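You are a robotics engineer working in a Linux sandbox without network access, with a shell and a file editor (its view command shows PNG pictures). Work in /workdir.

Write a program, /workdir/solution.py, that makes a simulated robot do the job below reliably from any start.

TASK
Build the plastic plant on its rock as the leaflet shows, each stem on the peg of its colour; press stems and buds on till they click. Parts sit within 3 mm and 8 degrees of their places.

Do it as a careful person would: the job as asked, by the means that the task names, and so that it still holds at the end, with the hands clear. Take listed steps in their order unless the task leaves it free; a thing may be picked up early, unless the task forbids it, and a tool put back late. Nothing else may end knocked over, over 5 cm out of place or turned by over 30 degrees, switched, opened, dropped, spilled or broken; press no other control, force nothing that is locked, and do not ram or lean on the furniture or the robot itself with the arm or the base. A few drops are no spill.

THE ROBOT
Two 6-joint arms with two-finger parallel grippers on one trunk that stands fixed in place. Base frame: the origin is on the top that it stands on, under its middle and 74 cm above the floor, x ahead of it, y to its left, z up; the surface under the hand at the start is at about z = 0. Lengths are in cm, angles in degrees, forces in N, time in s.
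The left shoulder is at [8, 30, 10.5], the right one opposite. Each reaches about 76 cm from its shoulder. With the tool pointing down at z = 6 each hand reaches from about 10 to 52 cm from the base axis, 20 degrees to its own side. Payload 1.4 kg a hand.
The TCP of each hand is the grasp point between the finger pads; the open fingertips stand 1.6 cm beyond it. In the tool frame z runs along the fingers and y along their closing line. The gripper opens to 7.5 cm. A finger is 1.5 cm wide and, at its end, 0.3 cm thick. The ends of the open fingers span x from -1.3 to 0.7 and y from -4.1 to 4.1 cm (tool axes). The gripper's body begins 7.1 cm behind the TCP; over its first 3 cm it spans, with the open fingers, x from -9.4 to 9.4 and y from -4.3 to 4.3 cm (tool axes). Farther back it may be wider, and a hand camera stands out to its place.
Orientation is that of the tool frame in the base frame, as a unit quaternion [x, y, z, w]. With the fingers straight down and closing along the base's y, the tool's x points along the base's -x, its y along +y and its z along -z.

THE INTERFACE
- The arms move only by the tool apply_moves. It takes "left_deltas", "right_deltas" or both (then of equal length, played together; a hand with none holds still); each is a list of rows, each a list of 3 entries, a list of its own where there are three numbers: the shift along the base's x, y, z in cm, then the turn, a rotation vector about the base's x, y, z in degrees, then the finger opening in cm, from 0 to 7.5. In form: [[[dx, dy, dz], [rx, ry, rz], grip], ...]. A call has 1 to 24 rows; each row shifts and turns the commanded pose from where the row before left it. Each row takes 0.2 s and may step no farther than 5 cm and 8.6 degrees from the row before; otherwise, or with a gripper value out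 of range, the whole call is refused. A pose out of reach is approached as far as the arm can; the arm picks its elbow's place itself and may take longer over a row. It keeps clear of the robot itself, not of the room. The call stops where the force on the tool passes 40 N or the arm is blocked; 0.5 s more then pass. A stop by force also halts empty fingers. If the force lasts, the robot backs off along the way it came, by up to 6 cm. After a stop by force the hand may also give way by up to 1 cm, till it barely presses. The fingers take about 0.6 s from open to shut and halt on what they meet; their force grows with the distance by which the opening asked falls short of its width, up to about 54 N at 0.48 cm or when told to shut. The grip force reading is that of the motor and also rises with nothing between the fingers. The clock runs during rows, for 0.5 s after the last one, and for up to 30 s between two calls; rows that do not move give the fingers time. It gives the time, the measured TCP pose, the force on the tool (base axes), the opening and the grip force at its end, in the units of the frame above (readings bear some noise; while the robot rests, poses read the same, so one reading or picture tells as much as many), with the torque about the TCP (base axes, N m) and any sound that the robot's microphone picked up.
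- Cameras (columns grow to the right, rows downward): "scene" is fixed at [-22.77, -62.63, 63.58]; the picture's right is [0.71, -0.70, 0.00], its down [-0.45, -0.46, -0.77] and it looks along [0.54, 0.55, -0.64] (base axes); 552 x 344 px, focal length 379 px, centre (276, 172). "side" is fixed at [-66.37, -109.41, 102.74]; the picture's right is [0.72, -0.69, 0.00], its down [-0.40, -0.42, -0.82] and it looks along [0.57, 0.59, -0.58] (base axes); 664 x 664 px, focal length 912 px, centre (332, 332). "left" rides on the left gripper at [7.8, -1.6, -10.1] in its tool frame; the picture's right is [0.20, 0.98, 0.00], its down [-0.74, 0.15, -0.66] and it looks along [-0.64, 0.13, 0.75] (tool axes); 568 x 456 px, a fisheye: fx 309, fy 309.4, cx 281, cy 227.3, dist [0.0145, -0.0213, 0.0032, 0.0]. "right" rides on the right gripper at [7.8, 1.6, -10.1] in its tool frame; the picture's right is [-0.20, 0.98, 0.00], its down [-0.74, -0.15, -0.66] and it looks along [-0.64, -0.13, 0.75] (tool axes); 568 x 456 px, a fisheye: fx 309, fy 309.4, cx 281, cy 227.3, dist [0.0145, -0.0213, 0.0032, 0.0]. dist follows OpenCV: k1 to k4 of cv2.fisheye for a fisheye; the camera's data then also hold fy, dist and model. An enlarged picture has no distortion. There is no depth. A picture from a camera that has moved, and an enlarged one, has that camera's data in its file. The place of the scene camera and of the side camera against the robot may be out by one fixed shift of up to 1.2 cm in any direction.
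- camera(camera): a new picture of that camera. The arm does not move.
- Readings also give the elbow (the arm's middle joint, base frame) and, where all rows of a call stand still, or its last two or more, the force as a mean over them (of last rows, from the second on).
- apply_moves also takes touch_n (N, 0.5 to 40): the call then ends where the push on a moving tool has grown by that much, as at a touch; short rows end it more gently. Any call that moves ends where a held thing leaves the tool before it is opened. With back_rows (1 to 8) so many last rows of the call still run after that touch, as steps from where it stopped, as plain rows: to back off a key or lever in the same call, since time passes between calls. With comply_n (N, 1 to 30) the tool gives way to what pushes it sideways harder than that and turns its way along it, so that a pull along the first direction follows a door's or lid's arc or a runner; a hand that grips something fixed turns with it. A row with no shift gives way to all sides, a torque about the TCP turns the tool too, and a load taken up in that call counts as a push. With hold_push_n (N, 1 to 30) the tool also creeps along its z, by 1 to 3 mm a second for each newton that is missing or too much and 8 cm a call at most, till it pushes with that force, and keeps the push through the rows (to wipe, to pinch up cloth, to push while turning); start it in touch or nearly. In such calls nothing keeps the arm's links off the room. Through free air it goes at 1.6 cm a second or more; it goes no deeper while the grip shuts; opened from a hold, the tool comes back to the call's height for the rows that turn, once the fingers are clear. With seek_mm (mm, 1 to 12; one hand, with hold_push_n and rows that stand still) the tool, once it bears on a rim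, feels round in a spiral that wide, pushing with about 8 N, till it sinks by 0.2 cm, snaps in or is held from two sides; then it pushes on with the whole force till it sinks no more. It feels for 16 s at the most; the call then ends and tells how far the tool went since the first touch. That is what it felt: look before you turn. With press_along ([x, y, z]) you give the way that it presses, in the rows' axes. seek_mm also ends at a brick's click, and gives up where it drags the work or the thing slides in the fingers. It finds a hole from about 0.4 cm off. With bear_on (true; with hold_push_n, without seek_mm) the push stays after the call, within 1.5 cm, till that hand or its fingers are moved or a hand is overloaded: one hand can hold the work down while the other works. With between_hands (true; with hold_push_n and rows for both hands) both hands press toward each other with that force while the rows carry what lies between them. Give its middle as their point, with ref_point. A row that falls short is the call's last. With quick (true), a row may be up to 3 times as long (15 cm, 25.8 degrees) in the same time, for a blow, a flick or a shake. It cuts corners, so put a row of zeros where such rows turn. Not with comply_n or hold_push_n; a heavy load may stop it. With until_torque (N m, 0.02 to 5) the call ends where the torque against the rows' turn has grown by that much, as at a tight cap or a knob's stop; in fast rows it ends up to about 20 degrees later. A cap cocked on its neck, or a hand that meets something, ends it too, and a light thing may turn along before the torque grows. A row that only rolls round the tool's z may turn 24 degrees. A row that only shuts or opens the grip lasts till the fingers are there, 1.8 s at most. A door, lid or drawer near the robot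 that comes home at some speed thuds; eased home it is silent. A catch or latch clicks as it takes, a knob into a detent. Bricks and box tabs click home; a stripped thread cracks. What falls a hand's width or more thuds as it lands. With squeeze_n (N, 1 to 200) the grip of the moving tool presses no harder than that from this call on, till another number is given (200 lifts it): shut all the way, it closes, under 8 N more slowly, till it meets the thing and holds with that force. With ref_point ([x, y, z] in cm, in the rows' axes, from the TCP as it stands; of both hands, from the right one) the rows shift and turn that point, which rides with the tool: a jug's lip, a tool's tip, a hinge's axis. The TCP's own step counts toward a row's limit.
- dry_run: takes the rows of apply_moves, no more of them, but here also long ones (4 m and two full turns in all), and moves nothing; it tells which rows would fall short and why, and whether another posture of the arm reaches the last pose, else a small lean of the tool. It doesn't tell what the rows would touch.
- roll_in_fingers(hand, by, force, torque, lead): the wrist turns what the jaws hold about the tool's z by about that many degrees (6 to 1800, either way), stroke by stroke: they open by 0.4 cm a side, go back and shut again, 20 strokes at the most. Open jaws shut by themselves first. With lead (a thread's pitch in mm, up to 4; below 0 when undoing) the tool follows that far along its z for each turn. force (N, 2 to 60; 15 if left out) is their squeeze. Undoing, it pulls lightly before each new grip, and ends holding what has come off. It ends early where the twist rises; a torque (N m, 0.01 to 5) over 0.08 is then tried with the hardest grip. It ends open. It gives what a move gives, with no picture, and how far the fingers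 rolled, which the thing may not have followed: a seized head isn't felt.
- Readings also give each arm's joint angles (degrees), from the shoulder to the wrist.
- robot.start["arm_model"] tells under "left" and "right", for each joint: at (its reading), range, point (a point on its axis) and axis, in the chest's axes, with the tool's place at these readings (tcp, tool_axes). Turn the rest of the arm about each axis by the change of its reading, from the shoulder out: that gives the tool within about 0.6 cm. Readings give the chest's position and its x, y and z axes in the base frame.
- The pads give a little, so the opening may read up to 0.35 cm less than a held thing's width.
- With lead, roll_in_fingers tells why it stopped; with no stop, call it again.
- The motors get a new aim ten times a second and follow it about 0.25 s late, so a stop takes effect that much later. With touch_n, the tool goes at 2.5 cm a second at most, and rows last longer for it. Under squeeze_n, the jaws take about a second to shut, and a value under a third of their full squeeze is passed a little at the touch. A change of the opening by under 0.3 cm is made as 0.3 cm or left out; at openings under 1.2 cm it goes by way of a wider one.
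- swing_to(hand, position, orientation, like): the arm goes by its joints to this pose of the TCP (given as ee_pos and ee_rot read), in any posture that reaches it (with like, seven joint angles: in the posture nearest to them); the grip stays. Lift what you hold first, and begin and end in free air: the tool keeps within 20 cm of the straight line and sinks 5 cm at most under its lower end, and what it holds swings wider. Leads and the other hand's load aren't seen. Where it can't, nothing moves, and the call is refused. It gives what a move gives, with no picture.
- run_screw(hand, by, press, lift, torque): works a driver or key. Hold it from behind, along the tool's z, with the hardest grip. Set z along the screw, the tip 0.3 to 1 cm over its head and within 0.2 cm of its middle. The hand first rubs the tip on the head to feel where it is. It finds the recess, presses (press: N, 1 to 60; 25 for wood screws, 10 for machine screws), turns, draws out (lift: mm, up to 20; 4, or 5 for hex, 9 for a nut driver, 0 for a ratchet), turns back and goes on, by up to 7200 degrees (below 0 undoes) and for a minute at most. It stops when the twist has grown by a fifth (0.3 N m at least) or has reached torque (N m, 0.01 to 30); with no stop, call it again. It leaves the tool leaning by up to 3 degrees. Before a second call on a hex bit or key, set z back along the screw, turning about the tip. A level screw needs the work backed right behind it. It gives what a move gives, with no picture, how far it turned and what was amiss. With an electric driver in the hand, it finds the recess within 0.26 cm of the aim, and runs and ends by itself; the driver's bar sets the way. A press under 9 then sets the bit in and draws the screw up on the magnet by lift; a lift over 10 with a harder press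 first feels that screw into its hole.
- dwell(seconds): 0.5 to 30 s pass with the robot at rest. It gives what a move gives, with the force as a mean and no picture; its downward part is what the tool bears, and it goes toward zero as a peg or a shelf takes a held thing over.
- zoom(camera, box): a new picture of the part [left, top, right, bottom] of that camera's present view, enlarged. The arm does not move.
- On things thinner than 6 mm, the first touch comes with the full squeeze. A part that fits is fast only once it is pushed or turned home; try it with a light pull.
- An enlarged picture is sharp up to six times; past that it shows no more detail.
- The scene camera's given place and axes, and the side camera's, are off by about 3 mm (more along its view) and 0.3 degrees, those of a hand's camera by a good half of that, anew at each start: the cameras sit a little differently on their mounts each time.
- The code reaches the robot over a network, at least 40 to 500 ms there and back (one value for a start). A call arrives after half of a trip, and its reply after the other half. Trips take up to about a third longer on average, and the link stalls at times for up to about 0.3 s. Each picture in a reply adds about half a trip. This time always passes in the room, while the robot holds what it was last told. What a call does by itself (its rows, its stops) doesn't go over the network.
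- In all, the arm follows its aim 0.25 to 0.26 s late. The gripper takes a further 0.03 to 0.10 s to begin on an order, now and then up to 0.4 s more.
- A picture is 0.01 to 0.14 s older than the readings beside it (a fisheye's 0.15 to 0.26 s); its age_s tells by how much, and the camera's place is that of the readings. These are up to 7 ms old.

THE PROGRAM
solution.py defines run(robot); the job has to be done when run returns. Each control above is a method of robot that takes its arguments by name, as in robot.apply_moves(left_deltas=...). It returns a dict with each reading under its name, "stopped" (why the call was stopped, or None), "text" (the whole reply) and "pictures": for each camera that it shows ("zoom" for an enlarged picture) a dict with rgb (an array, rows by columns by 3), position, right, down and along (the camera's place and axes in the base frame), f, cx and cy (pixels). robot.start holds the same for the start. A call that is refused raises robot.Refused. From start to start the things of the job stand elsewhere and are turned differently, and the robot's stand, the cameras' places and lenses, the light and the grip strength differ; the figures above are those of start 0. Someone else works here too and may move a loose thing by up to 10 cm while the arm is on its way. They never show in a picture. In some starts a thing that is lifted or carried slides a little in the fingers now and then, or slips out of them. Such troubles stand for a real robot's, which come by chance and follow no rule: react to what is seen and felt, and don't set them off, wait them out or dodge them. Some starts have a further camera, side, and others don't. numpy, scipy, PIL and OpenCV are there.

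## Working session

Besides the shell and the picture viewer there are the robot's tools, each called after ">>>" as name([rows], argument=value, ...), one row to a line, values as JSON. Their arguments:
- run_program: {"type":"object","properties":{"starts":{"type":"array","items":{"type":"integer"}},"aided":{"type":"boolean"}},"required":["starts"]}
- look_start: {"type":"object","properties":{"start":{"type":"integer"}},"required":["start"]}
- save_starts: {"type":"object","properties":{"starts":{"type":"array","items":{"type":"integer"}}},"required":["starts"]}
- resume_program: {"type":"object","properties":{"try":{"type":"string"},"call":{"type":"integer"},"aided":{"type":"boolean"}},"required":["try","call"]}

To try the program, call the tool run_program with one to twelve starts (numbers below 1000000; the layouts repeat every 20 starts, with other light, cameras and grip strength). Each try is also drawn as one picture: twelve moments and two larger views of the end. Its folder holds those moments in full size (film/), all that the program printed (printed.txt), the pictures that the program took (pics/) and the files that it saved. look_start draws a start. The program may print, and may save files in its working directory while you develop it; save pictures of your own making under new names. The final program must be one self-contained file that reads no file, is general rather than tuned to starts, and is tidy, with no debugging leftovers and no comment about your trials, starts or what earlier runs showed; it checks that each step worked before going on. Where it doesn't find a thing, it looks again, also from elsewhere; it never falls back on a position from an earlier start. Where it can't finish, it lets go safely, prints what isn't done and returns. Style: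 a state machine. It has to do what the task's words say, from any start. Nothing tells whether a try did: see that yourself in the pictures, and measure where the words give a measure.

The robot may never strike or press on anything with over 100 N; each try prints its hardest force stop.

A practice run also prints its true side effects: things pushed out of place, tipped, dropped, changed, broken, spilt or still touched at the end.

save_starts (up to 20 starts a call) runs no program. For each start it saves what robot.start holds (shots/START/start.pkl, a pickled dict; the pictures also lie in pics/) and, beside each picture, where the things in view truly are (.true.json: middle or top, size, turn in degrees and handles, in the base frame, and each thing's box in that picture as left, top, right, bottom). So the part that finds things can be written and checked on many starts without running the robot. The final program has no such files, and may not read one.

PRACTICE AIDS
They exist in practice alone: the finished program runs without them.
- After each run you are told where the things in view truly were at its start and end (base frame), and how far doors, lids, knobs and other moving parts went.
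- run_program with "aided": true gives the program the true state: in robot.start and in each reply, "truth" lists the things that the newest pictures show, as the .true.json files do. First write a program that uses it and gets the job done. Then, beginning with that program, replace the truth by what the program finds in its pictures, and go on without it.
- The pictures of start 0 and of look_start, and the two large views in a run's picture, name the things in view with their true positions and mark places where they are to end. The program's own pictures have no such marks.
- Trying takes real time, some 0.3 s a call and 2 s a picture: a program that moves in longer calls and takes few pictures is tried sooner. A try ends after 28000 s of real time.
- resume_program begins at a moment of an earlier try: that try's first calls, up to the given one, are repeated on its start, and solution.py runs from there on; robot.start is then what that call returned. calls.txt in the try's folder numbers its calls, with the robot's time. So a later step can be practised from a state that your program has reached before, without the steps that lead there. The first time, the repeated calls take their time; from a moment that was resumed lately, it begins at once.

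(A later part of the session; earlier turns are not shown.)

```bash
cd /workdir; cat src/b_vision.py src/c_arm.py
```

```text
# --------------------------------------------------------------------------------------------
# Pictures

def sample(image, pixels):
    """Bilinear look-up; zero outside the picture."""
    flat = pixels.reshape(-1, 2).astype(np.float32)
    padded = np.concatenate([flat, np.zeros((-len(flat) % 1024, 2), np.float32)])
    values = cv2.remap(image, padded.reshape(-1, 1024, 2), None, cv2.INTER_LINEAR)
    depth = image.shape[2:]
    return values.reshape((-1,) + depth)[:len(flat)].reshape(pixels.shape[:-1] + depth)


def ramp(value, low, high):
    return np.clip((value - low) / (high - low), 0, 1)


def blur(image, sigma):
    return cv2.GaussianBlur(image, (0, 0), sigma)


class Lens:
    """A camera's place and projection."""

    def __init__(self, picture, pose):
        self.pose = pose
        self.f = np.array([picture["f"], picture.get("fy", picture["f"])], float)
        self.centre = np.array([picture["cx"], picture["cy"]], float)
        self.bend = picture["dist"] if picture.get("model") == "fisheye" else None
        self.size = np.array(picture["rgb"].shape[1::-1])

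    def stretch(self, angle):
        return 1 + sum(k * angle ** (2 * i + 2) for i, k in enumerate(self.bend))

    def project(self, points):
        local = (np.asarray(points, float) - self.pose.p) @ self.pose.R
        if self.bend is None:
            return self.centre + self.f * local[..., :2] / np.maximum(local[..., 2:], 0.5)
        angle = np.arctan2(norm(local[..., :2], axis=-1, keepdims=True), local[..., 2:])
        return self.centre + self.f * unit(local[..., :2]) * angle * self.stretch(np.minimum(angle, 1.3))

    def ray(self, pixels):
        flat = (np.asarray(pixels, float) - self.centre) / self.f
        if self.bend is None:
            return unit(np.concatenate([flat, np.ones_like(flat[..., :1])], -1) @ self.pose.R.T)
        radius = angle = norm(flat, axis=-1, keepdims=True)
        for _ in range(5):
            angle = radius / self.stretch(angle)
        return np.concatenate([unit(flat) * np.sin(angle), np.cos(angle)], -1) @ self.pose.R.T

    def scale(self, point):
        """Pixels per cm at this point."""
        across = unit(np.cross(point - self.pose.p, self.pose.R[:, 1]))
        return norm(self.project(point + 0.1 * across) - self.project(point)) / 0.1

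    def shows(self, pixels, margin=4):
        return ((pixels > margin) & (pixels < self.size - 1 - margin)).all(-1)


def picture_pose(picture):
    return Pose(picture["position"], np.array([picture[k] for k in ("right", "down", "along")]).T)


class View(Lens):
    """A picture with its camera, and the colours and edges in it."""

    def __init__(self, picture, pose, cast=1.0):
        super().__init__(picture, pose)
        smooth = blur((picture["rgb"] / cast).astype(np.float32), 0.8)
        self.hsv = cv2.cvtColor(smooth / 255, cv2.COLOR_RGB2HSV)
        self.log = np.log(smooth + 25)
        self.grain = max(0.04, 3.5 * np.median(norm(self.log[:, 2:] - self.log[:, :-2], axis=-1)))
        self.tints = {}
        self.covered = np.zeros(self.size[::-1], np.uint8)
        if self.bend is not None:
            self.covered[:] = 255
            cv2.circle(self.covered, tuple(int(c) for c in self.centre), int(0.97 * self.f[0]), 0, -1)

    def tint(self, colour):
        """How much each pixel looks like a part of this colour, from 0 to 1."""
        if colour not in self.tints:
            hue, saturation, value = cv2.split(self.hsv)
            if colour == "black":
                like = ramp(value, 0.38, 0.24) * ramp(saturation * value, 0.09, 0.05)
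            elif colour == "white":
                dim = np.clip(np.median(value) / 2, 0.14, 0.25)
                like = ramp(value, dim, 1.6 * dim) * ramp(saturation, 0.27, 0.17)
            else:
                middle, width = HUES[colour]
                least = 0.2 if colour in ("green", "teal", "purple") else 0.33
                like = (ramp(abs(wrap(hue - middle)), width + 3, width - 3)
                        * ramp(saturation, least, least + 0.2) * ramp(value, 0.03, 0.08))
            self.tints[colour] = like.astype(np.float32)
        return self.tints[colour]

    def border(self, colour, pixels, normals):
        """How much each place looks like the border of a part, the normal pointing out of it."""
        outward = sample(self.log, pixels + 1.2 * normals) - sample(self.log, pixels - 1.2 * normals)
        step = norm(outward, axis=-1)
        edge = step ** 2 / (step ** 2 + self.grain ** 2) * (0.6 + 0.4 * ramp(step, 0, 0.6))
        tint = self.tint(colour)
        inside, outside = sample(tint, pixels - 2 * normals), sample(tint, pixels + 2 * normals)
        if colour == "white":
            return edge * (0.1 + 0.9 * inside)
        if colour == "black":
            return edge * (0.05 + 0.95 * inside) * (0.25 + 0.75 * ramp(outward.mean(-1), 0, 0.06))
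        return edge * (0.05 * (1 - outside) + 0.95 * inside * (1 - 0.9 * outside))

    def silhouette(self, shape, pose):
        """The filled silhouette, and the corner numbers that each edge of a piece runs between."""
        pixels = self.project(pose @ shape.corners).astype(np.float32)
        mask = np.zeros(self.size[::-1], np.uint8)
        edges = []
        for first, end in zip(shape.starts, shape.starts[1:]):
            hull = cv2.convexHull(pixels[first:end], returnPoints=False)[:, 0] + first
            cv2.fillConvexPoly(mask, np.round(pixels[hull] * 16).astype(np.int32), 255, 8, 4)
            edges.append(np.c_[hull, np.roll(hull, -1)])
        return mask, np.concatenate(edges), pixels

    def cast_on(self, shape, pose):
        """The camera's colour cast, as it shows on a grey thing."""
        inside = cv2.erode(self.silhouette(shape, pose)[0], np.ones((11, 11))) > 0
        grey = np.exp(self.log[inside]) - 25
        return np.median(grey / grey.mean(1, keepdims=True), 0)

    def cover(self, shape, pose):
        """Marks the part of the picture that this shape hides from later fits."""
        self.covered |= cv2.dilate(self.silhouette(shape, pose)[0], np.ones((7, 7)))

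    def bares(self, points):
        """The share of these points that lies in the picture and is not hidden."""
        pixels = self.project(points)
        return (self.shows(pixels) & (sample(self.covered, pixels) < 100)).mean()

    def outline(self, shape, pose, hidden=None, spacing=3.0):
        """Points on the visible outline (in the shape's frame) and their normals in the picture."""
        mask, edges, pixels = self.silhouette(shape, pose)
        runs = pixels[edges[:, 1]] - pixels[edges[:, 0]]
        lengths = norm(runs, axis=1)
        ends = np.cumsum(lengths)
        marks = np.arange(spacing / 2, ends[-1], max(spacing, ends[-1] / 1500))
        which = np.searchsorted(ends, marks)
        share = ((ends[which] - marks) / lengths[which])[:, None]
        points = shape.corners[edges[which, 0]] * share + shape.corners[edges[which, 1]] * (1 - share)
        normals = unit(runs[which] @ [[0, -1], [1, 0]])
        pixels = self.project(pose @ points)
        free = self.shows(pixels) & (sample(mask, pixels + 2 * normals) < 100)
        free &= sample(self.covered, pixels) < 100
        if hidden is not None:
            free &= sample(self.silhouette(hidden, pose)[0], pixels) < 100
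        return points[free], normals[free]


@dataclass
class Match:
    pose: Pose
    quality: float  # share of the outline that the picture bears out


def shortlist(view, shape, colour, guesses, reach, hidden, count):
    """Slides each guess over the picture; returns the poses where the outline fits best."""
    scale = view.scale(guesses[0].p)
    cell = max(1.0, 0.07 * scale)
    gx, gy = cv2.Sobel(view.log, -1, 1, 0) / 4, cv2.Sobel(view.log, -1, 0, 1) / 4
    xx, yy, xy = (gx * gx).sum(-1), (gy * gy).sum(-1), (gx * gy).sum(-1)
    tint = view.tint(colour)
    weight = cv2.dilate(tint, np.ones((5, 5))) / (xx + yy + view.grain ** 2)
    contrast = 0.5 if colour == "white" else 3.0
    features = np.dstack([(xx - yy) * weight, 2 * xy * weight,
                          cv2.Sobel(tint, -1, 1, 0) * contrast / 4, cv2.Sobel(tint, -1, 0, 1) * contrast / 4])
    features = blur(cv2.resize(features.astype(np.float32), None, fx=1 / cell, fy=1 / cell,
                               interpolation=cv2.INTER_AREA), 1.0)
    span = int(reach * scale / cell) + 1
    padded = cv2.copyMakeBorder(features, span, span + 2, span, span + 2, cv2.BORDER_CONSTANT)
    shifts = np.stack(np.meshgrid(*[np.arange(-span, span + 1)] * 2), -1)
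    nearness = 1 - 0.25 * (norm(shifts, axis=-1) / span) ** 2
    found = []
    for guess in guesses:
        points, normals = view.outline(shape, guess, hidden)
        if len(points) < 8:
            continue
        cells = np.round((view.project(guess @ points) + 0.5) / cell - 0.5).astype(int)
        (left, top), (width, height) = cells.min(0), np.ptp(cells, axis=0) + 1
        nx, ny = normals.T
        template = np.zeros((height, width, 4), np.float32)
        np.add.at(template, (cells[:, 1] - top, cells[:, 0] - left),
                  np.c_[nx * nx - ny * ny, 2 * nx * ny, -nx, -ny] / len(points))
        window = padded[top:top + height + 2 * span, left:left + width + 2 * span]
        score = cv2.matchTemplate(window, template, cv2.TM_CCORR) * nearness
        for _ in range(2):
            _, best, _, spot = cv2.minMaxLoc(score)
            cv2.circle(score, spot, 4, 0, -1)
            middle = guess @ points.mean(0)
            moved = view.ray(view.project(middle) + shifts[spot[1], spot[0]] * cell)
            found.append((best, guess.shifted(view.pose.p + moved * norm(middle - view.pose.p) - middle)))
    return [pose for _, pose in sorted(found, key=lambda entry: -entry[0])[:count]]


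def refine(view, shape, colour, guess, spread, hidden):
    """Pulls the outline onto the borders near it. spread: the guess's doubt in cm and degrees."""
    stiffness = np.diag(np.repeat(spread, 3) ** -2.0)
    pose, moved, quality = guess, np.zeros(6), 0.0
    for sigma in np.geomspace(max(1.5, 0.09 * view.scale(guess.p)), 1.2, 4):
        points, normals = view.outline(shape, pose, hidden)
        if len(points) < 8:
            return Match(guess, 0.0)
        probes = np.linspace(-2.5 * sigma, 2.5 * sigma, int(4 * sigma) + 7)
        window = np.exp(-0.5 * (probes / sigma) ** 2) * (probes[1] - probes[0])
        for _ in range(5):
            world = pose @ points
            pixels = view.project(world)
            pull = np.stack([((view.project(world + 0.01 * e) - pixels) * normals).sum(1) / 0.01
                             for e in np.eye(3)], 1)
            jacobian = np.c_[pull, np.radians(np.cross(world - pose.p, pull))]
            evidence = view.border(colour, pixels[:, None] + probes[:, None] * normals[:, None],
                                   normals[:, None])
            votes = evidence ** 2 * window
            total = votes.sum(1) + 1e-9
            weights = total / (total + 0.15) / (2 * sigma) ** 2
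            step = 1.3 * np.linalg.solve(jacobian.T * weights @ jacobian + stiffness,
                                         jacobian.T * weights @ (votes @ probes / total) - stiffness @ moved)
            moved += step
            pose = pose.turned(rotation(step[3:])).shifted(step[:3])
        quality = ramp(evidence[:, abs(probes) < 1.6].max(1), 0.08, 0.4).mean()
    return Match(pose, float(quality))


def match(view, shape, colour, guesses, reach, spread=(0.7, 3.0), hidden=None, tries=3):
    """The best fit of a shape within reach (cm across the view) of any of the guessed poses."""
    matches = [refine(view, shape, colour, pose, spread, hidden)
               for pose in shortlist(view, shape, colour, guesses, reach, hidden, tries)]
    return max(matches, key=lambda m: m.quality, default=Match(guesses[0], 0.0))


def spun(pose, span, step=4.0):
    """The pose turned about its own axis by every step within the span."""
    return [pose.turned(rotation(pose.axis * a)) for a in np.arange(-span / 2, span / 2 + 0.1, step)]


def tipped(pose, span, step):
    """The pose leant to every side by every step up to the span."""
    angles = np.arange(-span, span + 0.1, step)
    return [pose.turned(rotation(pose.R @ [a, b, 0])) for a in angles for b in angles if np.hypot(a, b) < span + step / 2]


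def rocked(view, pose, span, step=1.5):
    """The pose turned about the line of sight by every step within the span."""
    sight = unit(pose.p - view.pose.p)
    return [pose.turned(rotation(sight * a)) for a in np.arange(-span / 2, span / 2 + 0.1, step)]


# --------------------------------------------------------------------------------------------
# The arms

SHOULDER, ELBOW, WRIST_PITCH, WRIST_YAW, WRIST_ROLL = 1, 2, 3, 4, 5
JOINT_LIMITS = np.array([[-148, 173], [-88, 118], [2, 175], [-88, 88], [2, 178], [-118, 118]], float)
DEAD_BAND = np.array([0.45, 0.12, 1.05, 0.95, 0.78, 0.8])  # by this a moving joint trails its aim
LOAD_BAND = np.array([0.0162, 0.0125, 0.0118, 0.0066])     # the shoulder by more, per cm that
                                                           # elbow, wrist, hand and TCP stand out
JOINT_STIFFNESS = np.radians([80, 80, 80, 10, 10, 10])     # N m per degree
SHAKE = np.r_[np.linspace(4, 1.4, 8) * np.resize([1, -1], 8), 0]  # in dead bands
UPPER_ARM, FOREARM, WRIST_LINK = 26.4, np.array([24.5, 0, 6.0]), 7.4
WRIST_TO_TCP = np.array([4.4, 0, 16.63])
FLANGE = turn(1, 90)


class Trouble(Exception):
    """A step did not go as it should."""


class NoWay(Trouble):
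    """A pose cannot be reached; nothing has moved."""


class Arm:
    """Kinematics and state of one arm. joints = motor readings + learned zero offsets."""

    def __init__(self, side, reading):
        self.side = side
        self.sign = 1 if side == "right" else -1
        self.base = np.array(reading["chest position"]) + [6.0, -30.0 * self.sign, 0.0]
        self.offsets = np.zeros(6)
        self.slack = np.full(6, 0.15)  # where a shaken joint comes to rest, from its aim
        self.read(reading)
        self.aim = self.motors.copy()
        self.opening = min(7.5, self.width)
        self.load = None  # the part that it holds, in the tool's frame
        self.picture = reading["pictures"][side]
        self.mount = self.tool.inverse() @ picture_pose(self.picture)
        self.cast = View(self.picture, self.mount).cast_on(fingers(self.width), Pose(np.zeros(3)))

    def read(self, reading):
        tool = Pose(reading[self.side + "_ee_pos"],
                    Rotation.from_quat(reading[self.side + "_ee_rot"]).as_matrix())
        self.motors = self.inverse(tool)[0]
        self.angles = list(reading[self.side + "_joint angles"])
        self.width = reading[self.side + "_gripper_width"]
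        self.force = np.array(reading.get(self.side + "_mean force", reading[self.side + "_force"]))

    @property
    def joints(self):
        return self.motors + self.offsets

    @property
    def tool(self):
        return self.forward(self.joints)

    def chain(self, q):
        """The tool's pose, and a point on each joint's axis with that axis."""
        plane = turn(2, self.sign * q[0])
        shoulder = self.base + plane @ [2.0, 0, 0]
        elbow = shoulder + plane @ turn(1, q[1]) @ [0, 0, UPPER_ARM]
        wrist = elbow + plane @ turn(1, q[1] + q[2] - 90) @ FOREARM
        link = plane @ turn(1, q[1] + q[2] + q[3] - 90)
        hand = wrist + link[:, 0] * WRIST_LINK
        yawed = link @ turn(2, self.sign * (90 - q[4]))
        R = yawed @ turn(0, self.sign * q[5]) @ FLANGE
        axes = [self.sign * UP, *[plane[:, 1]] * 3, -self.sign * link[:, 2], self.sign * yawed[:, 0]]
        return (Pose(hand + R @ WRIST_TO_TCP, R),
                np.array([self.base, shoulder, elbow, wrist, hand, hand]), np.array(axes))

    def forward(self, q):
        return self.chain(q)[0]

    def jacobian(self, q, point=None):
        """Shift of a point that rides with the tool, and the tool's turn, per degree of each joint."""
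        tool, places, axes = self.chain(q)
        return np.r_[np.radians(np.cross(axes, (tool.p if point is None else point) - places)).T, axes.T]

    def inverse(self, tool):
        """Joint angles for a pose of the tool, and the cosine of the elbow's bend."""
        hand = tool.p - tool.R @ WRIST_TO_TCP - self.base
        heading = bearing(hand)
        R = turn(2, -heading) @ tool.R @ FLANGE.T
        pitch = bearing([R[0, 0], -R[2, 0]])
        R = turn(1, -pitch) @ R
        yaw = bearing(R[:, 0])
        roll = bearing((turn(2, -yaw) @ R)[1:, 1])
        out = norm(hand[:2]) - 2.0 - WRIST_LINK * np.cos(np.radians(pitch))
        rise = hand[2] + WRIST_LINK * np.sin(np.radians(pitch))
        fore = norm(FOREARM)
        cosine = (out ** 2 + rise ** 2 - UPPER_ARM ** 2 - fore ** 2) / (2 * UPPER_ARM * fore)
        bend = np.arccos(np.clip(cosine, -1, 1))
        shoulder = bearing([rise, out]) - bearing([UPPER_ARM + fore * np.cos(bend), fore * np.sin(bend)])
        elbow = np.degrees(bend) + bearing(FOREARM[::2])
        return np.array([self.sign * heading, shoulder, elbow, pitch - shoulder - elbow + 90,
                         90 - self.sign * yaw, self.sign * roll]), cosine

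    def solve(self, tool, margin=3.0):
        """Joint angles for a pose of the tool; None where it is out of reach."""
        q, cosine = self.inverse(tool)
        motors = q - self.offsets
        within = (motors > JOINT_LIMITS[:, 0] + margin) & (motors < JOINT_LIMITS[:, 1] - margin)
        return q if abs(cosine) < 0.97 - 0.007 * margin and within.all() else None

    def posture(self, heading, distance, height, pitch):
        """Joint angles with the TCP so far from the arm's base, the heading counted inward."""
        heading *= self.sign
        place = self.base * [1, 1, 0] + turn(2, heading) @ [distance, 0, height]
        q = self.inverse(Pose(place, leaning(heading, pitch)))[0]
        return np.clip(q, *(JOINT_LIMITS + [3, -3]).T + self.offsets)

    def overlooking(self, point):
        """Joint angles at which the camera looks down on a point."""
        way = (point - self.base)[:2]
        return self.posture(self.sign * bearing(way), np.clip(norm(way) - 14, 16, 36), 22, 15)

    def raised(self, q, height, point=None):
        """The joint angles at which the shoulder alone has lifted the tool by about this much."""
        return q + np.eye(6)[SHOULDER] * height / self.jacobian(q, point)[2, SHOULDER]

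    def split(self, point, shift):
        """Splits a shift of a point on the tool: turns of wrist pitch, wrist yaw and shoulder,
        and the shift that each of them makes."""
        columns = self.jacobian(self.joints, point)[:3, [WRIST_PITCH, WRIST_YAW, SHOULDER]]
        turns = np.linalg.solve(columns, shift)
        return turns, (columns * turns).T

    def miss(self, point, shift):
        """By how much a point of the tool falls wide of this shift if the shoulder alone lowers it."""
        way = self.jacobian(self.joints, point)[:3, SHOULDER]
        return norm(shift - way * shift[2] / way[2])

    def lens(self):
        return Lens(self.picture, self.tool @ self.mount)

    def dead_band(self, q):
        tool, places, axes = self.chain(q)
        levers = (np.r_[places[2:5], [tool.p]] - places[SHOULDER]) @ np.cross(axes[SHOULDER], UP)
        return DEAD_BAND + np.eye(6)[SHOULDER] * abs(LOAD_BAND @ levers)

    def aims_along(self, waypoints, stride):
        """Motor aims, row by row, that lead through these joint angles in spite of the friction.

        The last aim lies in the middle of the dead bands, where the joints do not creep.
        """
        here, lead, aims = self.motors, np.zeros(6), []
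        for q in waypoints:
            goal = q - self.offsets
            way = goal - here
            lead = np.clip(lead + way / 0.15, -1, 1)
            rows = int(max(norm(self.forward(goal).p - self.forward(here).p) / stride,
                           abs(way).sum() / 7.0)) + 1
            aims += [q + lead * self.dead_band(q) for q in np.linspace(here, goal, rows + 1)[1:]]
            here = goal
        return aims + [aims[-1]] * 3 + [here]

    def in_steps(self, aims):
        """The same aims with others put in wherever a row would be too long."""
        steps, last = [], self.aim
        for aim in aims:
            a, b = self.forward(last), self.forward(aim)
            count = int(max(norm(b.p - a.p) / 4.5, norm(rotation_vector(b.R @ a.R.T)) / 8.0)) + 1
            steps += [last + (aim - last) * k / count for k in range(1, count + 1)]
            last = aim
        return steps

    def rows_for(self, aims):
        """Rows for apply_moves that lead from the present aim through these."""
        poses = [self.forward(aim) for aim in [self.aim] + aims]
        return [[(b.p - a.p).tolist(), rotation_vector(b.R @ a.R.T).tolist(), self.opening]
                for a, b in zip(poses, poses[1:])]


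class Rig:
    """The robot: both arms and their cameras."""

    def __init__(self, robot):
        self.robot = robot
        self.arms = [Arm(side, robot.start) for side in ("left", "right")]
        self.clicked = False

    def other(self, arm):
        return self.arms[arm is self.arms[0]]

    def listen(self, reply):
        self.clicked |= "snap" in reply["text"] or "click" in reply["text"]
        return reply

    def take_in(self, arm, reply, aim):
        """Notes the readings after a move to this aim."""
        self.listen(reply)
        for each in self.arms:
            each.read(reply)
        arm.aim = arm.motors.copy() if reply["stopped"] else aim
        if reply["stopped"]:
            raise Trouble("the arm was stopped: " + str(reply["stopped"]))

    def send(self, arm, aims, rest=0, **options):
        """Plays rows of motor aims, then rests for some rows."""
        aims = arm.in_steps(aims)
        aims += [aims[-1]] * rest
        for first in range(0, len(aims), 24):
            chunk = aims[first:first + 24]
            reply = self.robot.apply_moves(**options, **{arm.side + "_deltas": arm.rows_for(chunk)})
            self.take_in(arm, reply, chunk[-1])
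            if "out of reach" in reply["text"]:
                self.settle(arm)
                raise Trouble("the %s arm fell short of its aim" % arm.side)

    def settle(self, arm):
        """Commands the very pose that the arm has, since rows that fall short shift all later ones."""
        pose = arm.forward(arm.motors)
        self.take_in(arm, self.robot.swing_to(
            hand=arm.side, position=pose.p.tolist(), like=arm.angles,
            orientation=Rotation.from_matrix(pose.R).as_quat().tolist()), arm.motors.copy())

    def permits(self, arm, path):
        """Whether the robot lets the arm pass these three sets of joint angles so near its own body."""
        stops = [arm.aim] + [q - arm.offsets for q in path]
        aims = [aim for a, b in zip(stops, stops[1:]) for aim in np.linspace(a, b, 9)[1:]]
        return "body" not in self.robot.dry_run(**{arm.side + "_deltas": arm.rows_for(aims)})["text"]

    def move(self, arm, path):
        """Moves through these joint angles."""
        self.send(arm, arm.aims_along(path, 3.0))

    def glide(self, arm, goal, stride=1.0):
        """Moves the tool along a straight line."""
        start = arm.tool
        spin = rotation_vector(goal.R @ start.R.T)
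        count = int(max(norm(goal.p - start.p) / stride, norm(spin) / 4)) + 1
        path = [arm.solve(start.turned(rotation(spin * t)).shifted((goal.p - start.p) * t), 0.0)
                for t in np.arange(1, count + 1) / count]
        if any(q is None for q in path):
            raise NoWay("the pose is out of reach")
        self.move(arm, path)

    def steer(self, arm, point, goal, tolerance):
        """Turns the wrist till the shoulder alone would bring a point of the tool to the goal.

        A shake that dies away keeps the joints from sticking.
        """
        for _ in range(6):
            here = arm.tool @ point
            turns, shifts = arm.split(here, goal - here)
            moving = np.zeros(6, bool)
            moving[[WRIST_PITCH, WRIST_YAW]] = norm(shifts[:2], axis=1) > tolerance
            if not moving.any():
                return
            aim = arm.aim.copy()
            aim[moving] = (arm.motors - arm.slack)[moving] + turns[:2][moving[[WRIST_PITCH, WRIST_YAW]]]
            self.send(arm, [aim + moving * DEAD_BAND * share for share in SHAKE])
            arm.slack += 0.4 * moving * (np.clip(arm.motors - aim, -1, 1) - arm.slack)

    def nod(self, arm, height, point):
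        """Raises a point of the tool by the shoulder alone; the other joints keep their aims."""
        aims = arm.aims_along([arm.raised(arm.joints, height, arm.tool @ point)], 0.4)
        self.send(arm, [np.where(np.arange(6) == SHOULDER, aim, arm.aim) for aim in aims])

    def lower(self, arm, point, goal, short):
        """Brings a point of the tool down toward the goal by the shoulder alone, to end so far over it."""
        drop = (goal - arm.tool @ point)[2] + short
        if drop < -0.08:
            self.nod(arm, drop, point)

    def descend(self, arm, goal, point, height, tolerance, short=0.0):
        """Comes down on a pose from this height, so that friction throws the tool off the least."""
        q = arm.solve(goal, 0.0)
        if q is None:
            raise NoWay("the pose is out of reach")
        self.glide(arm, arm.forward(arm.raised(q, height)))
        self.steer(arm, point, goal @ point, tolerance)
        self.lower(arm, point, goal @ point, short)

    def straddle(self, arm, goal, short=0.0):
        """Lowers the open fingers round a part, without sweeping sideways into it."""
        drift = arm.jacobian(arm.solve(goal, -20.0))[:3, SHOULDER]
        if abs(drift @ goal.R[:, 1]) < 0.3 * abs(drift[2]):
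            self.descend(arm, goal, np.zeros(3), 2.2, 0.15, short)
        else:
            self.glide(arm, goal.shifted(UP * 2.2))
            self.glide(arm, goal.shifted(UP * short), 0.4)

    def press(self, arm, start, point, force, wiggle, twist):
        """Pushes a point of the tool down with this force, keeping the tool as at start.

        wiggle: how far the wrist circles meanwhile, to free a part that is wedged.
        twist: whether that may turn the part to and fro.
        """
        goal = start.shifted(UP * min(0.0, arm.tool.p[2] - start.p[2]))
        q, ahead = arm.solve(goal, 0.0), arm.solve(goal.shifted(-UP), 0.0)
        if q is None or ahead is None:
            raise NoWay("the pose is out of reach")
        torques = -np.degrees(arm.jacobian(q, goal @ point)[2]) * force / 100
        lead = np.clip((ahead - q) / 0.5, -1, 1) * arm.dead_band(q) * 0.7
        aim = q - arm.offsets + lead + torques / JOINT_STIFFNESS
        spins = arm.jacobian(q)[5]
        roll = 1.0 if twist else np.clip(-spins[WRIST_YAW] / spins[WRIST_ROLL], -1, 1)
        circle = [aim + wiggle * np.r_[0, 0, 0, np.cos(a), np.sin(a), roll * np.sin(a)]
                  for a in np.arange(8) * np.pi / 4] if wiggle else []
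        self.send(arm, [aim, *circle, aim], rest=2)

    def feel_down(self, arm, depth):
        """Lowers the tool by this much, or till it touches something."""
        rows = [[[0, 0, -depth / 12], [0, 0, 0], arm.opening]] * 12
        arm.read(self.robot.apply_moves(touch_n=10, **{arm.side + "_deltas": rows}))
        self.settle(arm)

    def relax(self, arm):
        """Takes off whatever force the arm exerts."""
        self.send(arm, [(arm.aim + arm.motors) / 2, arm.motors], rest=1)
        self.send(arm, [arm.motors])

    def grip(self, arm, opening, squeeze=200):
        arm.opening = float(opening)
        self.send(arm, [arm.aim], rest=3, squeeze_n=squeeze)

    def look(self, arm, point=None, radius=None):
        """A picture from the hand's camera; enlarged to this radius round a point, if given."""
        if point is None:
            picture = self.listen(self.robot.camera(camera=arm.side))["pictures"][arm.side]
        else:
            lens = arm.lens()
            half = np.clip(radius * lens.scale(point), 38, lens.size.min() / 2 - 1)
            middle = np.clip(lens.project(point), half, lens.size - half)
            box = [int(v) for v in np.r_[middle - half, middle + half]]
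            picture = self.listen(self.robot.zoom(camera=arm.side, box=box))["pictures"]["zoom"]
        return View(picture, arm.tool @ arm.mount, arm.cast)
```

```bash
cd /workdir; cat src/d_plan.py
```

```text
# --------------------------------------------------------------------------------------------
# What stands where, and ways between it

FIXED_POSTS = [(0, 0, 6, 70), (6, 30, 4.5, 13), (6, -30, 4.5, 13)]  # trunk and arm bases
CLUTTER_HEIGHT = 8.0   # of whatever stands beside the work
LEAFLET_SLOPE = 0.45
PARKED = (0, 20, 22, 30)
TRAVEL_GAP, WORK_GAP = 2.0, 0.7
ARM_GAP = 2.0          # kept between the arms, beyond those
FINGER_GAP = 0.7       # kept between the hands where both hold one part
HOVER = 1.5


@dataclass
class Leeway:
    """How bold a plan may be."""
    verge: float = 6.5    # how far beside the work a low hand may go
    spare: float = 0.5    # room kept for a part that sits askew in the fingers
    brush: float = 0.0    # how far the hand may reach in among leaves and rock
    pitch: float = 71.0   # how far from upright the hand may be over a stem
    anyhow: bool = False  # whether a fallen part may be pinched anyhow


LEEWAYS = [Leeway(), Leeway(spare=0), Leeway(spare=0, pitch=81), Leeway(20, pitch=81),
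           Leeway(20, 0, pitch=135, anyhow=True), Leeway(20, 0, 1.2, 135, True)]


@dataclass(eq=False)
class Part:
    kind: Kind
    pose: Pose
    rough: bool = False  # whether it is pinched anyhow, only to be put in a better place

    @property
    def middle(self):
        return self.pose.along(self.kind.height / 2)

    @property
    def standing(self):
        return self.pose.tilt < (90 if self.kind.form == "ring" else 45)

    @property
    def upturned(self):
        return self.kind.form == "ring" and not self.standing

    @property
    def awkward(self):
        """A fallen ring or stem is taken where it is widest, and has to go to the other hand."""
        return not self.standing and self.kind.form != "bud"

    @property
    def grip_width(self):
        if self.rough:
            return max(2 * self.kind.radius, self.kind.height)
        return 2 * self.kind.radius if self.awkward else self.kind.grip_width

    @property
    def opening(self):
        return max(2.6, self.grip_width + 1.3)

    def spin_to(self, pose):
        """The least turn about the upright that sets its leaves as in this pose; 0 for round parts."""
        period = self.kind.period
        return wrap(bearing(pose.R[:, 0]) - bearing(self.pose.R[:, 0]), period) if period else 0.0

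    def posts(self, brush):
        """Upright cylinders (x, y, radius, top) that enclose the part, but for its leaves' ends."""
        lean, radius = norm(self.pose.axis[:2]), self.kind.radius
        ends = np.linspace(self.kind.height, 0, int(self.kind.height * lean) + 2)
        posts = [(x, y, radius, z + radius * lean) for x, y, z in map(self.pose.along, ends)]
        if brush and self.kind.form == "ring":
            return [(x, y, r, z) for post in posts for x, y, _, top in [post]
                    for r, z in ((1.0, top), (radius - brush / 2, top - brush))]
        return posts


class Scene:
    """What is known of the table."""

    def __init__(self):
        self.loose = []
        self.vacant = []    # flat places that rings were taken from
        self.rock = None    # at the middle peg's foot, x toward the white peg
        self.built = {stem: [] for stem in PLANT}
        self.threaded = None  # a part that is on its stem or peg, but not yet known to be home
        self.bounds = None  # of the work: its back, right and left
        self.leeway = LEEWAYS[0]

    def enclose(self):
        """Widens the bounds of the work to hold the rock and all loose parts."""
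        places = np.array([self.rock @ [x, 0, 0] for x in (-9, 9)] + [part.middle for part in self.loose])
        back, right, left = self.bounds or (0, np.inf, -np.inf)
        self.bounds = (max(back, places[:, 0].max() + 3.5), min(right, places[:, 1].min()),
                       max(left, places[:, 1].max()))

    def floor(self, point):
        """The height of the rock's shoulder or of the table, whichever is under a point."""
        x, y, _ = self.rock.inverse() @ point
        return (ROCK_TOP - 0.3) * (np.hypot(max(0, abs(x) - 7), y) < 4)

    def free_places(self):
        """Flat places to put a part down: where rings lay, and in front of the rock."""
        return self.vacant + [np.array([self.rock.p[0] - 15, y, 0.0]) for y in (-9, 0, 9)]

    def seat(self, stem, level):
        """Where the part belongs that has so many parts under it."""
        return self.rock @ Pose([PEG_PLACES[stem], 0, HUB_HEIGHT * level], turn(2, STAGGER * (level - 1)))

    def spike(self, stem):
        """The tip that the next part goes on, and the shape that shows under it."""
        level = len(self.built[stem])
        length = STEM_LENGTH[stem] - HUB_HEIGHT * level if level else PEG_HEIGHT
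        shape = Shape(rod_piece(0, length)) if level else PEG
        return self.seat(stem, level).shifted(UP * length), shape.placed(Pose(-UP * length))

    def fitted(self, stems=PLANT):
        return [Part(kind, self.seat(stem, level))
                for stem in stems for level, kind in enumerate(self.built[stem])]

    def posts(self, but=None):
        """Upright cylinders round everything but one loose part or one stem of the plant."""
        parts = self.loose + [self.threaded] * (self.threaded is not None and but not in PLANT)
        parts = [part for part in parts if part is not but]
        parts += self.fitted([stem for stem in PLANT if stem != but])
        brush = self.leeway.brush
        posts = FIXED_POSTS + [post for part in parts for post in part.posts(brush)]
        if self.rock:
            posts += [(*(self.rock @ [x, 0, 0])[:2], 4.5 - brush, ROCK_TOP - brush / 2)
                      for x in (-7, -3.5, 0, 3.5, 7)]
        return np.array(posts, float)

    def gaps(self, points, posts):
        """How far each point is from the posts, the leaflet and whatever is beside the work."""
        x, y, z = points.T
        across = np.hypot(x[:, None] - posts[:, 0], y[:, None] - posts[:, 1]) - posts[:, 2]
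        gaps = np.maximum(across, z[:, None] - posts[:, 3]).min(1)
        if self.bounds is None:
            return np.minimum(gaps, np.maximum(z - max(STEM_LENGTH.values()) - 1, 24 - x))
        back, right, left = self.bounds
        beside = np.maximum(np.minimum(y - right, left - y) + self.leeway.verge, z - CLUTTER_HEIGHT)
        return np.minimum.reduce([gaps, beside, back + LEAFLET_SLOPE * z - x, z + 0.3])


def block(low, high, step):
    """Points on the faces of a box."""
    grid = np.stack(np.meshgrid(*[np.linspace(a, b, int((b - a) / step) + 2)
                                  for a, b in zip(low, high)]), -1).reshape(-1, 3)
    return grid[((grid == low) | (grid == high)).any(1)]


def backward(tool):
    """The level direction in which the fingers come off an upright rod."""
    return unit(np.cross(UP, tool.R[:, 1]))


def fingers(width):
    """The fingers in the tool's frame."""
    tip = [(0.72, 1.62, 0.32), (-0.58, 1.62, 0.32), (-4.5, -2.8, 1.3), (0.72, -2.8, 1.3)]
    root = tip[2:] + [(-9.4, -5.3, 2.5), (-9.4, -6.0, 2.5), (0.72, -6.0, 2.5)]
    return Shape(*[np.array([[x, side * (width / 2 + thickness * face), z]
                             for x, z, thickness in outline for face in (0, 1)])
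                   for side in (1, -1) for outline in (tip, root)])


FINGERTIPS = np.array([[0.72, 0, 1.62], [-0.58, 0, 1.62]])


def palm(width):
    half = max(4.6, width / 2 + 3.2)
    return np.array([-9.9, -half, -10]), np.array([1.5, half, -6])


@lru_cache
def hand_spheres(sign, width):
    """Spheres (x, y, z, radius) in the tool's frame that stand for the hand."""
    edges = [np.linspace(piece[i], piece[i - 2], 6) for piece in fingers(width).pieces
             for i in range(len(piece))]
    camera = block([6.3, 1.6 * sign - 2, -13], [9.6, 1.6 * sign + 2, -8.3], 2.0)
    groups = ((np.concatenate(edges), 0.0), (block(*palm(width), 2.0), 0.6), (camera, 0.6),
              (np.linspace([6, 0, -12], [0, 0, -14], 4), 1.5),
              (np.linspace([-4.4, 0, -12], [-4.4, 0, -20], 3), 4.0))
    return np.concatenate([np.c_[points, np.full(len(points), radius)] for points, radius in groups])


def holding(part, R, height, depth):
    """The tool's pose that has the part's axis, at this height, so far beyond the TCP."""
    return Pose(part.pose.along(height) - R @ [0.05, 0, depth], R)


@dataclass
class Plan:
    arm: Arm
    part: Part
    tool: Pose            # the grasp
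    cost: float = 0.0
    spot: Pose = None     # where the part is first put down, if it cannot go straight to its stem
    passed: bool = False  # whether it first goes to the other hand

    @property
    def load(self):
        return Part(self.part.kind, self.tool.inverse() @ self.part.pose)

    @property
    def ready(self):
        """The tool's pose drawn back beyond the part's top."""
        pose = self.part.pose
        return self.tool.shifted(pose.axis * (5 + pose.axis @ (pose.along(self.part.kind.height) - self.tool.p)))

    def follow(self, pose):
        """Moves the grasp along to where the part is now seen."""
        before, self.part.pose = self.part.pose, pose
        matrix = swing(before.axis, pose.axis)
        if self.part.upturned:
            spin = wrap(bearing(pose.R.T @ matrix @ before.R[:, 0]), self.part.kind.period)
            matrix = rotation(-spin * pose.axis) @ matrix
        self.tool = self.tool.turned(matrix, before.p).shifted(pose.p - before.p)


class Planner:
    """Checks postures against the scene and finds routes. A load is a Part in the tool's frame."""

    def __init__(self, rig, scene):
        self.rig, self.scene = rig, scene
        self.failed = []  # the arms and tool poses of grasps that came to nothing

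    @staticmethod
    def body(arm, q, width, load=None):
        """Centres and radii of spheres for the hand, its load and the links; and the hand's count."""
        tool, places, _ = arm.chain(q)
        hand = hand_spheres(arm.sign, round(width))
        points, radii = hand[:, :3], hand[:, 3]
        if load:
            corners = load.kind.shape.corners
            corners = load.pose @ np.r_[corners[::len(corners) // 40], np.linspace(0 * UP, load.kind.height * UP, 8)]
            points, radii = np.r_[points, corners], np.r_[radii, np.zeros(len(corners))]
        links = np.concatenate([np.linspace(places[i + 1], places[i], 6, endpoint=False) for i in (1, 2, 3)])
        return np.r_[tool @ points, np.delete(links, [4, 5], 0)], np.r_[radii, np.full(16, 4.0)], len(hand)

    def gauge(self, arm, width, load=None, but=None, other=None):
        """A function that tells how much room the arm has at given joint angles.

        other: the other arm's (joint angles, finger opening, load), if not as it is now.
        """
        second = self.rig.other(arm)
        centres, sizes, _ = self.body(second, *(other or (second.joints, second.width, second.load)))
        tree, posts = cKDTree(centres), self.scene.posts(but)

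        def room(q):
            points, radii, count = self.body(arm, q, width, load)
            distance, nearest = tree.query(points, distance_upper_bound=14)
            apart = distance - np.r_[sizes, 0][nearest] - ARM_GAP
            upper_arm = np.linspace(*arm.chain(q)[1][1:3], 10)
            own = norm(points[:count, None] - upper_arm, axis=-1).min() - 4.5
            return min((np.minimum(self.scene.gaps(points, posts), apart) - radii).min(), own)
        return room

    def route(self, arm, goal, narrow=0.0):
        """Joint angles to pass on a clear way to the goal, or None.

        So far from its ends (narrow) the way may stay as tight as it is there.
        """
        room = self.gauge(arm, max(arm.opening, arm.width if arm.load else 0), arm.load)
        nodes = [arm.joints, goal]
        ends = [(arm.forward(q).p, min(room(q), TRAVEL_GAP) - 0.4) for q in nodes]
        for q in nodes[:2]:
            nodes += [arm.raised(q, height) for height in (4, 9, 16)]
            nodes += [arm.posture(q[0], *place) for place in (PARKED[1:], (30, 30, 50))]
            nodes += [arm.solve(arm.forward(q).shifted(backward(arm.forward(q)) * 7 + UP * 3))]
        nodes = [q for i, q in enumerate(nodes)
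                 if i < 2 or (q is not None and (q > JOINT_LIMITS[:, 0] + 3).all())]
        places = [arm.forward(q).p for q in nodes]

        def length(i, j):
            return norm(places[i] - places[j]) + 0.15 * abs(nodes[i] - nodes[j]).sum() + 2

        def clear(i, j):
            for q in np.linspace(nodes[i], nodes[j], int(length(i, j) / 1.5) + 2):
                p = arm.forward(q).p
                if room(q) < min(TRAVEL_GAP, *(gap + 0.15 * max(0, norm(p - end) - narrow)
                                               for end, gap in ends)):
                    return False
            return True

        queue, reached = [(0.0, 0.0, [0])], set()
        while queue:
            _, cost, path = heapq.heappop(queue)
            if path[-1] in reached or (len(path) > 1 and not clear(*path[-2:])):
                continue
            if path[-1] == 1:
                return [nodes[i] for i in path[1:]]
            reached.add(path[-1])
            for i in set(range(len(nodes))) - reached:
                further = cost + length(path[-1], i)
                heapq.heappush(queue, (further + (i != 1) * length(i, 1), further, path + [i]))
        return None

    def go(self, arm, goal):
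        path = None if goal is None else self.route(arm, goal) or self.route(arm, goal, 14.0)
        if path is None:
            raise NoWay("there is no clear way for the %s arm" % arm.side)
        self.rig.move(arm, path)
        self.rig.settle(arm)
        if abs(arm.joints - goal).max() > 1.5:
            self.rig.move(arm, [goal])

    def park(self, arm, outward=0.0):
        goal = arm.posture(-outward, *PARKED[1:])
        if abs(goal - arm.joints).max() > 5:
            self.go(arm, goal)

    def make_room(self, arm, place):
        """Parks the other arm, and farther out if this one is to reach across to a place."""
        self.park(self.rig.other(arm), np.clip(3 * (arm.sign * place[1] - 6), 0, 25))

    def parked(self, arm):
        return arm.posture(*PARKED), 7.5

    def fits(self, arm, tool, width, load=None, but=None, spare=0.0):
        """Joint angles for a pose that is in reach and clear while the other arm is parked."""
        q, other = arm.solve(tool, 3 + 12 * spare), self.parked(self.rig.other(arm))
        if q is not None and self.gauge(arm, width, load, but, other)(q) > WORK_GAP + spare:
            return q
        return None

    def stand_off(self, arm, tool, width):
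        """Joint angles from which a straight way leads to a grasp, clear of the part."""
        room = self.gauge(arm, width, other=self.parked(self.rig.other(arm)))
        for distance, height in ((0, 3.5), (0, 5), (3, 3.5), (6, 2.5), (8, 2.5), (3, 9)):
            q = arm.solve(tool.shifted(backward(tool) * distance + UP * height))
            if q is not None and room(q) > 1.0:
                return q
        return None

    def placings(self, arm, load, stem, liking=0.0):
        """(turn from the arm's own plane, tool pose) that put the load's mouth on the stem's tip."""
        tip, period = self.scene.spike(stem)[0], load.kind.period or 12.0
        tool = tip @ load.pose.inverse()
        askew = wrap(bearing(tool.R[:, 1]) - 90 - bearing(tip.p - arm.base))
        turns = sorted(wrap(askew, period) + period * np.arange(-3, 4), key=lambda a: abs(a - liking))
        return [(angle, tool.turned(turn(2, angle - askew), tip.p)) for angle in turns]

    def placing(self, arm, load, stem, askew=45.0, spare=0.0, variant=0):
        """Joint angles to hover over the stem's tip with and those for the watching arm, or None.

        Each variant favours other lines of sight.
        """
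        width = load.kind.grip_width
        for angle, tool in self.placings(arm, load, stem, (0, 0, 20, -20)[variant % 4]):
            q = self.fits(arm, tool.shifted(UP * HOVER), width, load, stem, spare) if abs(angle) < askew else None
            lens = Lens(arm.picture, tool.shifted(UP * HOVER) @ arm.mount)
            if (q is not None and arm.solve(tool.shifted(UP * (HOVER + 1.5)), 1 + 12 * spare) is not None
                    and lens.shows(lens.project(tool @ load.pose.p - UP), 20 * spare)
                    and self.fits(arm, tool.shifted(-UP * 1.2), width + 1.5, but=stem, spare=min(spare, 0)) is not None):
                watch = self.watch(self.rig.other(arm), stem, q, load, spare, variant)
                if watch is not None:
                    return q, watch
        return None

    def watch(self, eye, stem, carrier_q, load, spare, variant):
        """Joint angles from which the free hand's camera sees the stem's tip across the other's view."""
        carrier, tip = self.rig.other(eye), self.scene.spike(stem)[0].p
        rooms = [self.gauge(eye, 7.5, other=(carrier.raised(carrier_q, height), load.kind.opening, load))
                 for height in (0, 5, 10)]
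        posts = self.scene.posts(stem)
        facing = bearing(carrier.forward(carrier_q).R[:, 1]) - 90
        slopes = (30, 26, 34, 22) if load.kind.period else (15, 20, 10, 26)  # leaves glare when seen flat
        liking = (0, 30, -30)[variant % 3]
        options = [((rank + variant) % 4 + abs(distance - 24) / 3 + abs(aside - liking) / 15, slope, distance, aside)
                   for (rank, slope), distance, aside in product(enumerate(slopes), (24, 27, 30, 33), range(-45, 46, 15))]
        for _, slope, distance, aside in sorted(options):
            yaw = bearing(tip - eye.base) + aside
            camera = tip - turn(2, yaw) @ turn(1, slope) @ [distance, 0, 0]
            R = leaning(yaw, 74 - slope)
            q = eye.solve(Pose(camera - R @ eye.mount.p, R))
            if (q is None or camera[2] < 9.5 or abs(abs(wrap(yaw - facing)) - 90) > 38 - 10 * spare
                    or any(room(q) < TRAVEL_GAP + spare for room in rooms)):
                continue
            sight = np.linspace(camera, tip, 25)[:-2]
            if (self.scene.gaps(sight, posts).min() > 0.8
                    and self.beside(sight, carrier, carrier_q, load.kind.opening) > 0.7 + spare / 2):
                return q
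        return None

    def beside(self, sight, arm, q, width, load=None):
        """How far an arm stays from the points of a line of sight."""
        centres, radii, _ = self.body(arm, q, width, load)
        return (norm(sight[:, None] - centres, axis=-1) - radii).min()

    def hinders(self, arm, watch, stem):
        """Whether the arm, where it is, keeps the other one from its post or from seeing the tip."""
        eye = self.rig.other(arm)
        sight = np.linspace(eye.forward(watch) @ eye.mount.p, self.scene.spike(stem)[0].p, 25)
        return (self.gauge(eye, 7.5)(watch) < TRAVEL_GAP + 1 or self.route(eye, watch) is None
                or self.beside(sight, arm, arm.joints, arm.width, arm.load) < 3.0)

    @staticmethod
    def ways(part, radial):
        """Ways to take a part from the bearing radial: (cost, the tool's orientation,
        the point on the part's axis that the fingers meet, how far beyond the TCP it is)."""
        kind, pose = part.kind, part.pose
        onto = swing(UP, pose.axis)
        if part.rough:
            return [(abs(pitch - 15) / 15 + abs(aside) / 40, leaning(radial + aside, pitch), kind.height / 2, 1.2)
                    for pitch in (15, 0, 30, 45, -15, -30) for aside in range(-120, 121, 12)]
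        if part.standing:
            return [(abs(pitch - 22) / 5 + abs(aside) / 40, onto @ leaning(radial + aside, pitch),
                     kind.grip_height, kind.grip_depth)
                    for pitch in (22, 30, 38, 12, 0, -15, -25, -32) + (50, 58) * bool(kind.period and pose.p[2] > 3)
                    for aside in range(-108, 109, 6)]
        if part.upturned:
            onto = swing(-UP, pose.axis)
            headings = bearing(onto.T @ pose.R[:, 0]) + 90 + np.arange(kind.period / 2, 360, kind.period)
            return [(abs(pitch - 12) / 10 + abs(wrap(heading - radial)) / 40,
                     onto @ leaning(heading, pitch), LEAF_TIPS, 1.1)
                    for pitch in (10, 20, 30, 38, 44, 0, -15, -28) for heading in {*headings % 360, *(headings + 180) % 360}]
        height, best = (kind.grip_height, 42) if kind.form == "bud" else (HUB_HEIGHT / 2, 88)
        return [(abs(abs(pitch) - best) / 20 + 2 * (pitch < 0),
                 onto @ leaning(bearing(pose.axis) + 180 * (pitch < 0), pitch), height, 1.2)
                for pitch in (42, 50, 58, 68, 78, 88, 100, 115, 130, -65, -85, -100, -115)]

    def grasps(self, part):
        """Plans to take a part, the handiest first."""
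        lowest = (part.pose @ part.kind.shape.corners)[:, 2].min()
        plans = []
        for arm in self.rig.arms:
            way = (part.pose.p - arm.base)[:2]
            for cost, R, height, depth in self.ways(part, bearing(way)):
                tool = holding(part, R, height, depth)
                floor = max(lowest, self.scene.floor(part.pose.along(height)))
                tool = tool.shifted(UP * max(0, floor + 0.45 - (tool @ FINGERTIPS)[:, 2].min()))
                if arm.solve(tool) is not None:
                    cost += sum(2.5 + 4 * (np.trace(R.T @ old.R) > 2.9)
                                for tried, old in self.failed if tried is arm and norm(tool.p - old.p) < 2)
                    plans.append(Plan(arm, part, tool, cost + abs(norm(way) - 32) / 10))
        return sorted(plans, key=lambda plan: plan.cost)

    def can_take(self, arm, part, tool):
        return (self.fits(arm, tool, part.opening, but=part) is not None
                and arm.solve(tool.shifted(UP * 3)) is not None
                and self.stand_off(arm, tool, part.opening) is not None)

    def permitted(self, plan):
        """Whether the robot itself allows a grasp, and a little more."""
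        arm = plan.arm
        q = arm.solve(plan.tool)
        return self.rig.permits(arm, [arm.posture(q[0], *PARKED[1:]), self.stand_off(arm, plan.tool, plan.part.opening),
                                      arm.raised(q, -0.5) + np.eye(6)[WRIST_PITCH]])

    def takes(self, part):
        """Those of the grasps that are clear."""
        return (plan for plan in self.grasps(part)
                if self.can_take(plan.arm, part, plan.tool) and self.permitted(plan))

    def direct(self, parts, stem, margin=0.0):
        """The best plan that takes one of these parts straight to the stem, or None.

        margin: by how much the hand has to stay more upright than the leeway allows.
        """
        def cost(plan):
            askew = abs(self.placings(plan.arm, plan.load, stem)[0][0]) if plan.part.kind.period else 0
            return plan.cost + askew / 15 + norm((self.scene.spike(stem)[0].p - plan.arm.base)[:2]) / 10

        leeway = self.scene.leeway
        for plan in sorted((plan for part in parts if not part.awkward for plan in self.grasps(part)), key=cost):
            if (180 - plan.load.pose.tilt < leeway.pitch - margin and self.can_take(plan.arm, plan.part, plan.tool)
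                    and self.placing(plan.arm, plan.load, stem, 25.0, leeway.spare) and self.permitted(plan)):
                return plan
        return None

    def set_downs(self, arm, part, load):
        """Poses in which the arm can put a part down, standing or lying as before, the nearest first."""
        kind, posts = part.kind, self.scene.posts(part)
        axis = UP if part.standing else -UP if part.upturned else unit(part.pose.axis * [1, 1, 0])
        level = part.pose if part.rough else part.pose.turned(swing(part.pose.axis, axis), part.middle)
        foot = np.r_[part.middle[:2], (level @ kind.shape.corners)[:, 2].min()]
        places = sorted(self.scene.free_places(), key=lambda place: norm(place - foot)) + [foot]
        for place, angle in product(places, (0, 30, -30, 60, -60, 90, -90, 120, -120, 150, -150)):
            pose = level.turned(turn(2, angle), part.middle).shifted(place - foot)
            spine = np.linspace(pose.p, pose.along(kind.height), 8)
            room = self.scene.gaps(np.c_[spine[:, :2], np.full(8, 1.4)], posts).min()
            if room > min(kind.radius + 0.7, 1.5) and self.can_take(arm, part, pose @ load.pose.inverse()):
                yield pose

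    def by_table(self, parts, stem):
        """A plan that first puts one of these parts where it can be taken properly, or None."""
        for part in (part for part in parts if not part.awkward):
            for plan in islice(self.takes(part), 3):
                for plan.spot in self.set_downs(plan.arm, part, plan.load):
                    if self.direct([Part(part.kind, plan.spot)], stem, 10.0):
                        return plan
        return None

    def by_hands(self, parts, stem):
        """A plan that passes one of these parts to the other hand; or None."""
        for part in (part for part in parts if part.awkward):
            for plan in islice(self.takes(part), 8):
                if self.offer(plan.arm, plan.load, part.grip_width) is not None:
                    plan.passed = True
                    return plan
        return None

    def offer(self, giver, load, width):
        """Joint angles at which a hand holds its load out, top first, so that the other can take it; or None."""
        place, toward = np.array([36.0, -5.0 * giver.sign, 28.0]), np.array([-0.3, giver.sign, 1.0])
        tools = [Pose(place, leaning(bearing(place - giver.base) + aside, pitch) @ turn(2, roll))
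                 for aside in (0, 30, -30) for pitch in range(30, 121, 15) for roll in range(-90, 91, 30)]
        best, most = None, 2
        for tool in sorted(tools, key=lambda tool: angle_between((tool @ load.pose).axis, toward))[:25]:
            q = self.fits(giver, tool, width, load, spare=0.5)
            count = 0 if q is None else len(self.receptions(giver, q, width, Part(load.kind, tool @ load.pose)))
            if count > most:
                best, most = q, count
        return best

    def receptions(self, giver, q, width, part):
        """Plans for the other hand to take a part out of the giver's fingers, the handiest first."""
        taker, kind, onto = self.rig.other(giver), part.kind, swing(UP, part.pose.axis)
        room = self.gauge(taker, kind.opening, other=(q, width))
        height = kind.grip_height if kind.period else max(kind.grip_height, 5.6)
        plans = []
        for pitch, heading in product((22, 30), range(0, 360, 12)):
            plan = Plan(taker, part, holding(part, onto @ leaning(heading, pitch), height, kind.grip_depth))
            grasp, ready = taker.solve(plan.tool, 10.0), taker.solve(plan.ready, 6.0)
            if grasp is not None and ready is not None and room(grasp) > FINGER_GAP - ARM_GAP and room(ready) > 0:
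                plan.cost = pitch + abs(grasp[WRIST_ROLL]) / 5 - 10 * min(room(grasp), 0)
                plans.append(plan)
        return sorted(plans, key=lambda plan: plan.cost)

    def by_pinch(self, parts):
        """A plan that only gets one of these parts out of a tight place; or None."""
        for part in (part for part in parts if not part.standing and part.kind.form != "stem"):
            part.rough = True
            for plan in islice(self.takes(part), 8):
                if any(self.set_downs(plan.arm, part, plan.load)):
                    return plan
            part.rough = False
        return None

    def plan(self, parts, stem):
        for part in parts:
            part.rough = False
        for self.scene.leeway in LEEWAYS:
            plan = (self.direct(parts, stem) or self.by_table(parts, stem) or self.by_hands(parts, stem)
                    or self.scene.leeway.anyhow and self.by_pinch(parts))
            if plan:
                return plan
        raise NoWay("no hand can take the part")

    def regrip(self, part, spin):
        """A plan to take hold of a part that sits on its stem and to turn it by so much; or None."""
        self.scene.leeway = LEEWAYS[0]
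        return next((plan for plan in self.takes(part)
                     if self.can_take(plan.arm, part, plan.tool.turned(turn(2, spin), part.pose.p))), None)

    def slide(self, arm, stem, most):
        """How far, up to most, the hand can take a ring down its stem."""
        room = self.gauge(arm, arm.load.kind.opening, but=stem)
        depth = 0.0
        for trial in np.linspace(0, max(0, most), 6)[1:]:
            q = arm.solve(arm.tool.shifted(-UP * trial))
            if q is None or room(q) < 1.2:
                break
            depth = trial
        return depth
```

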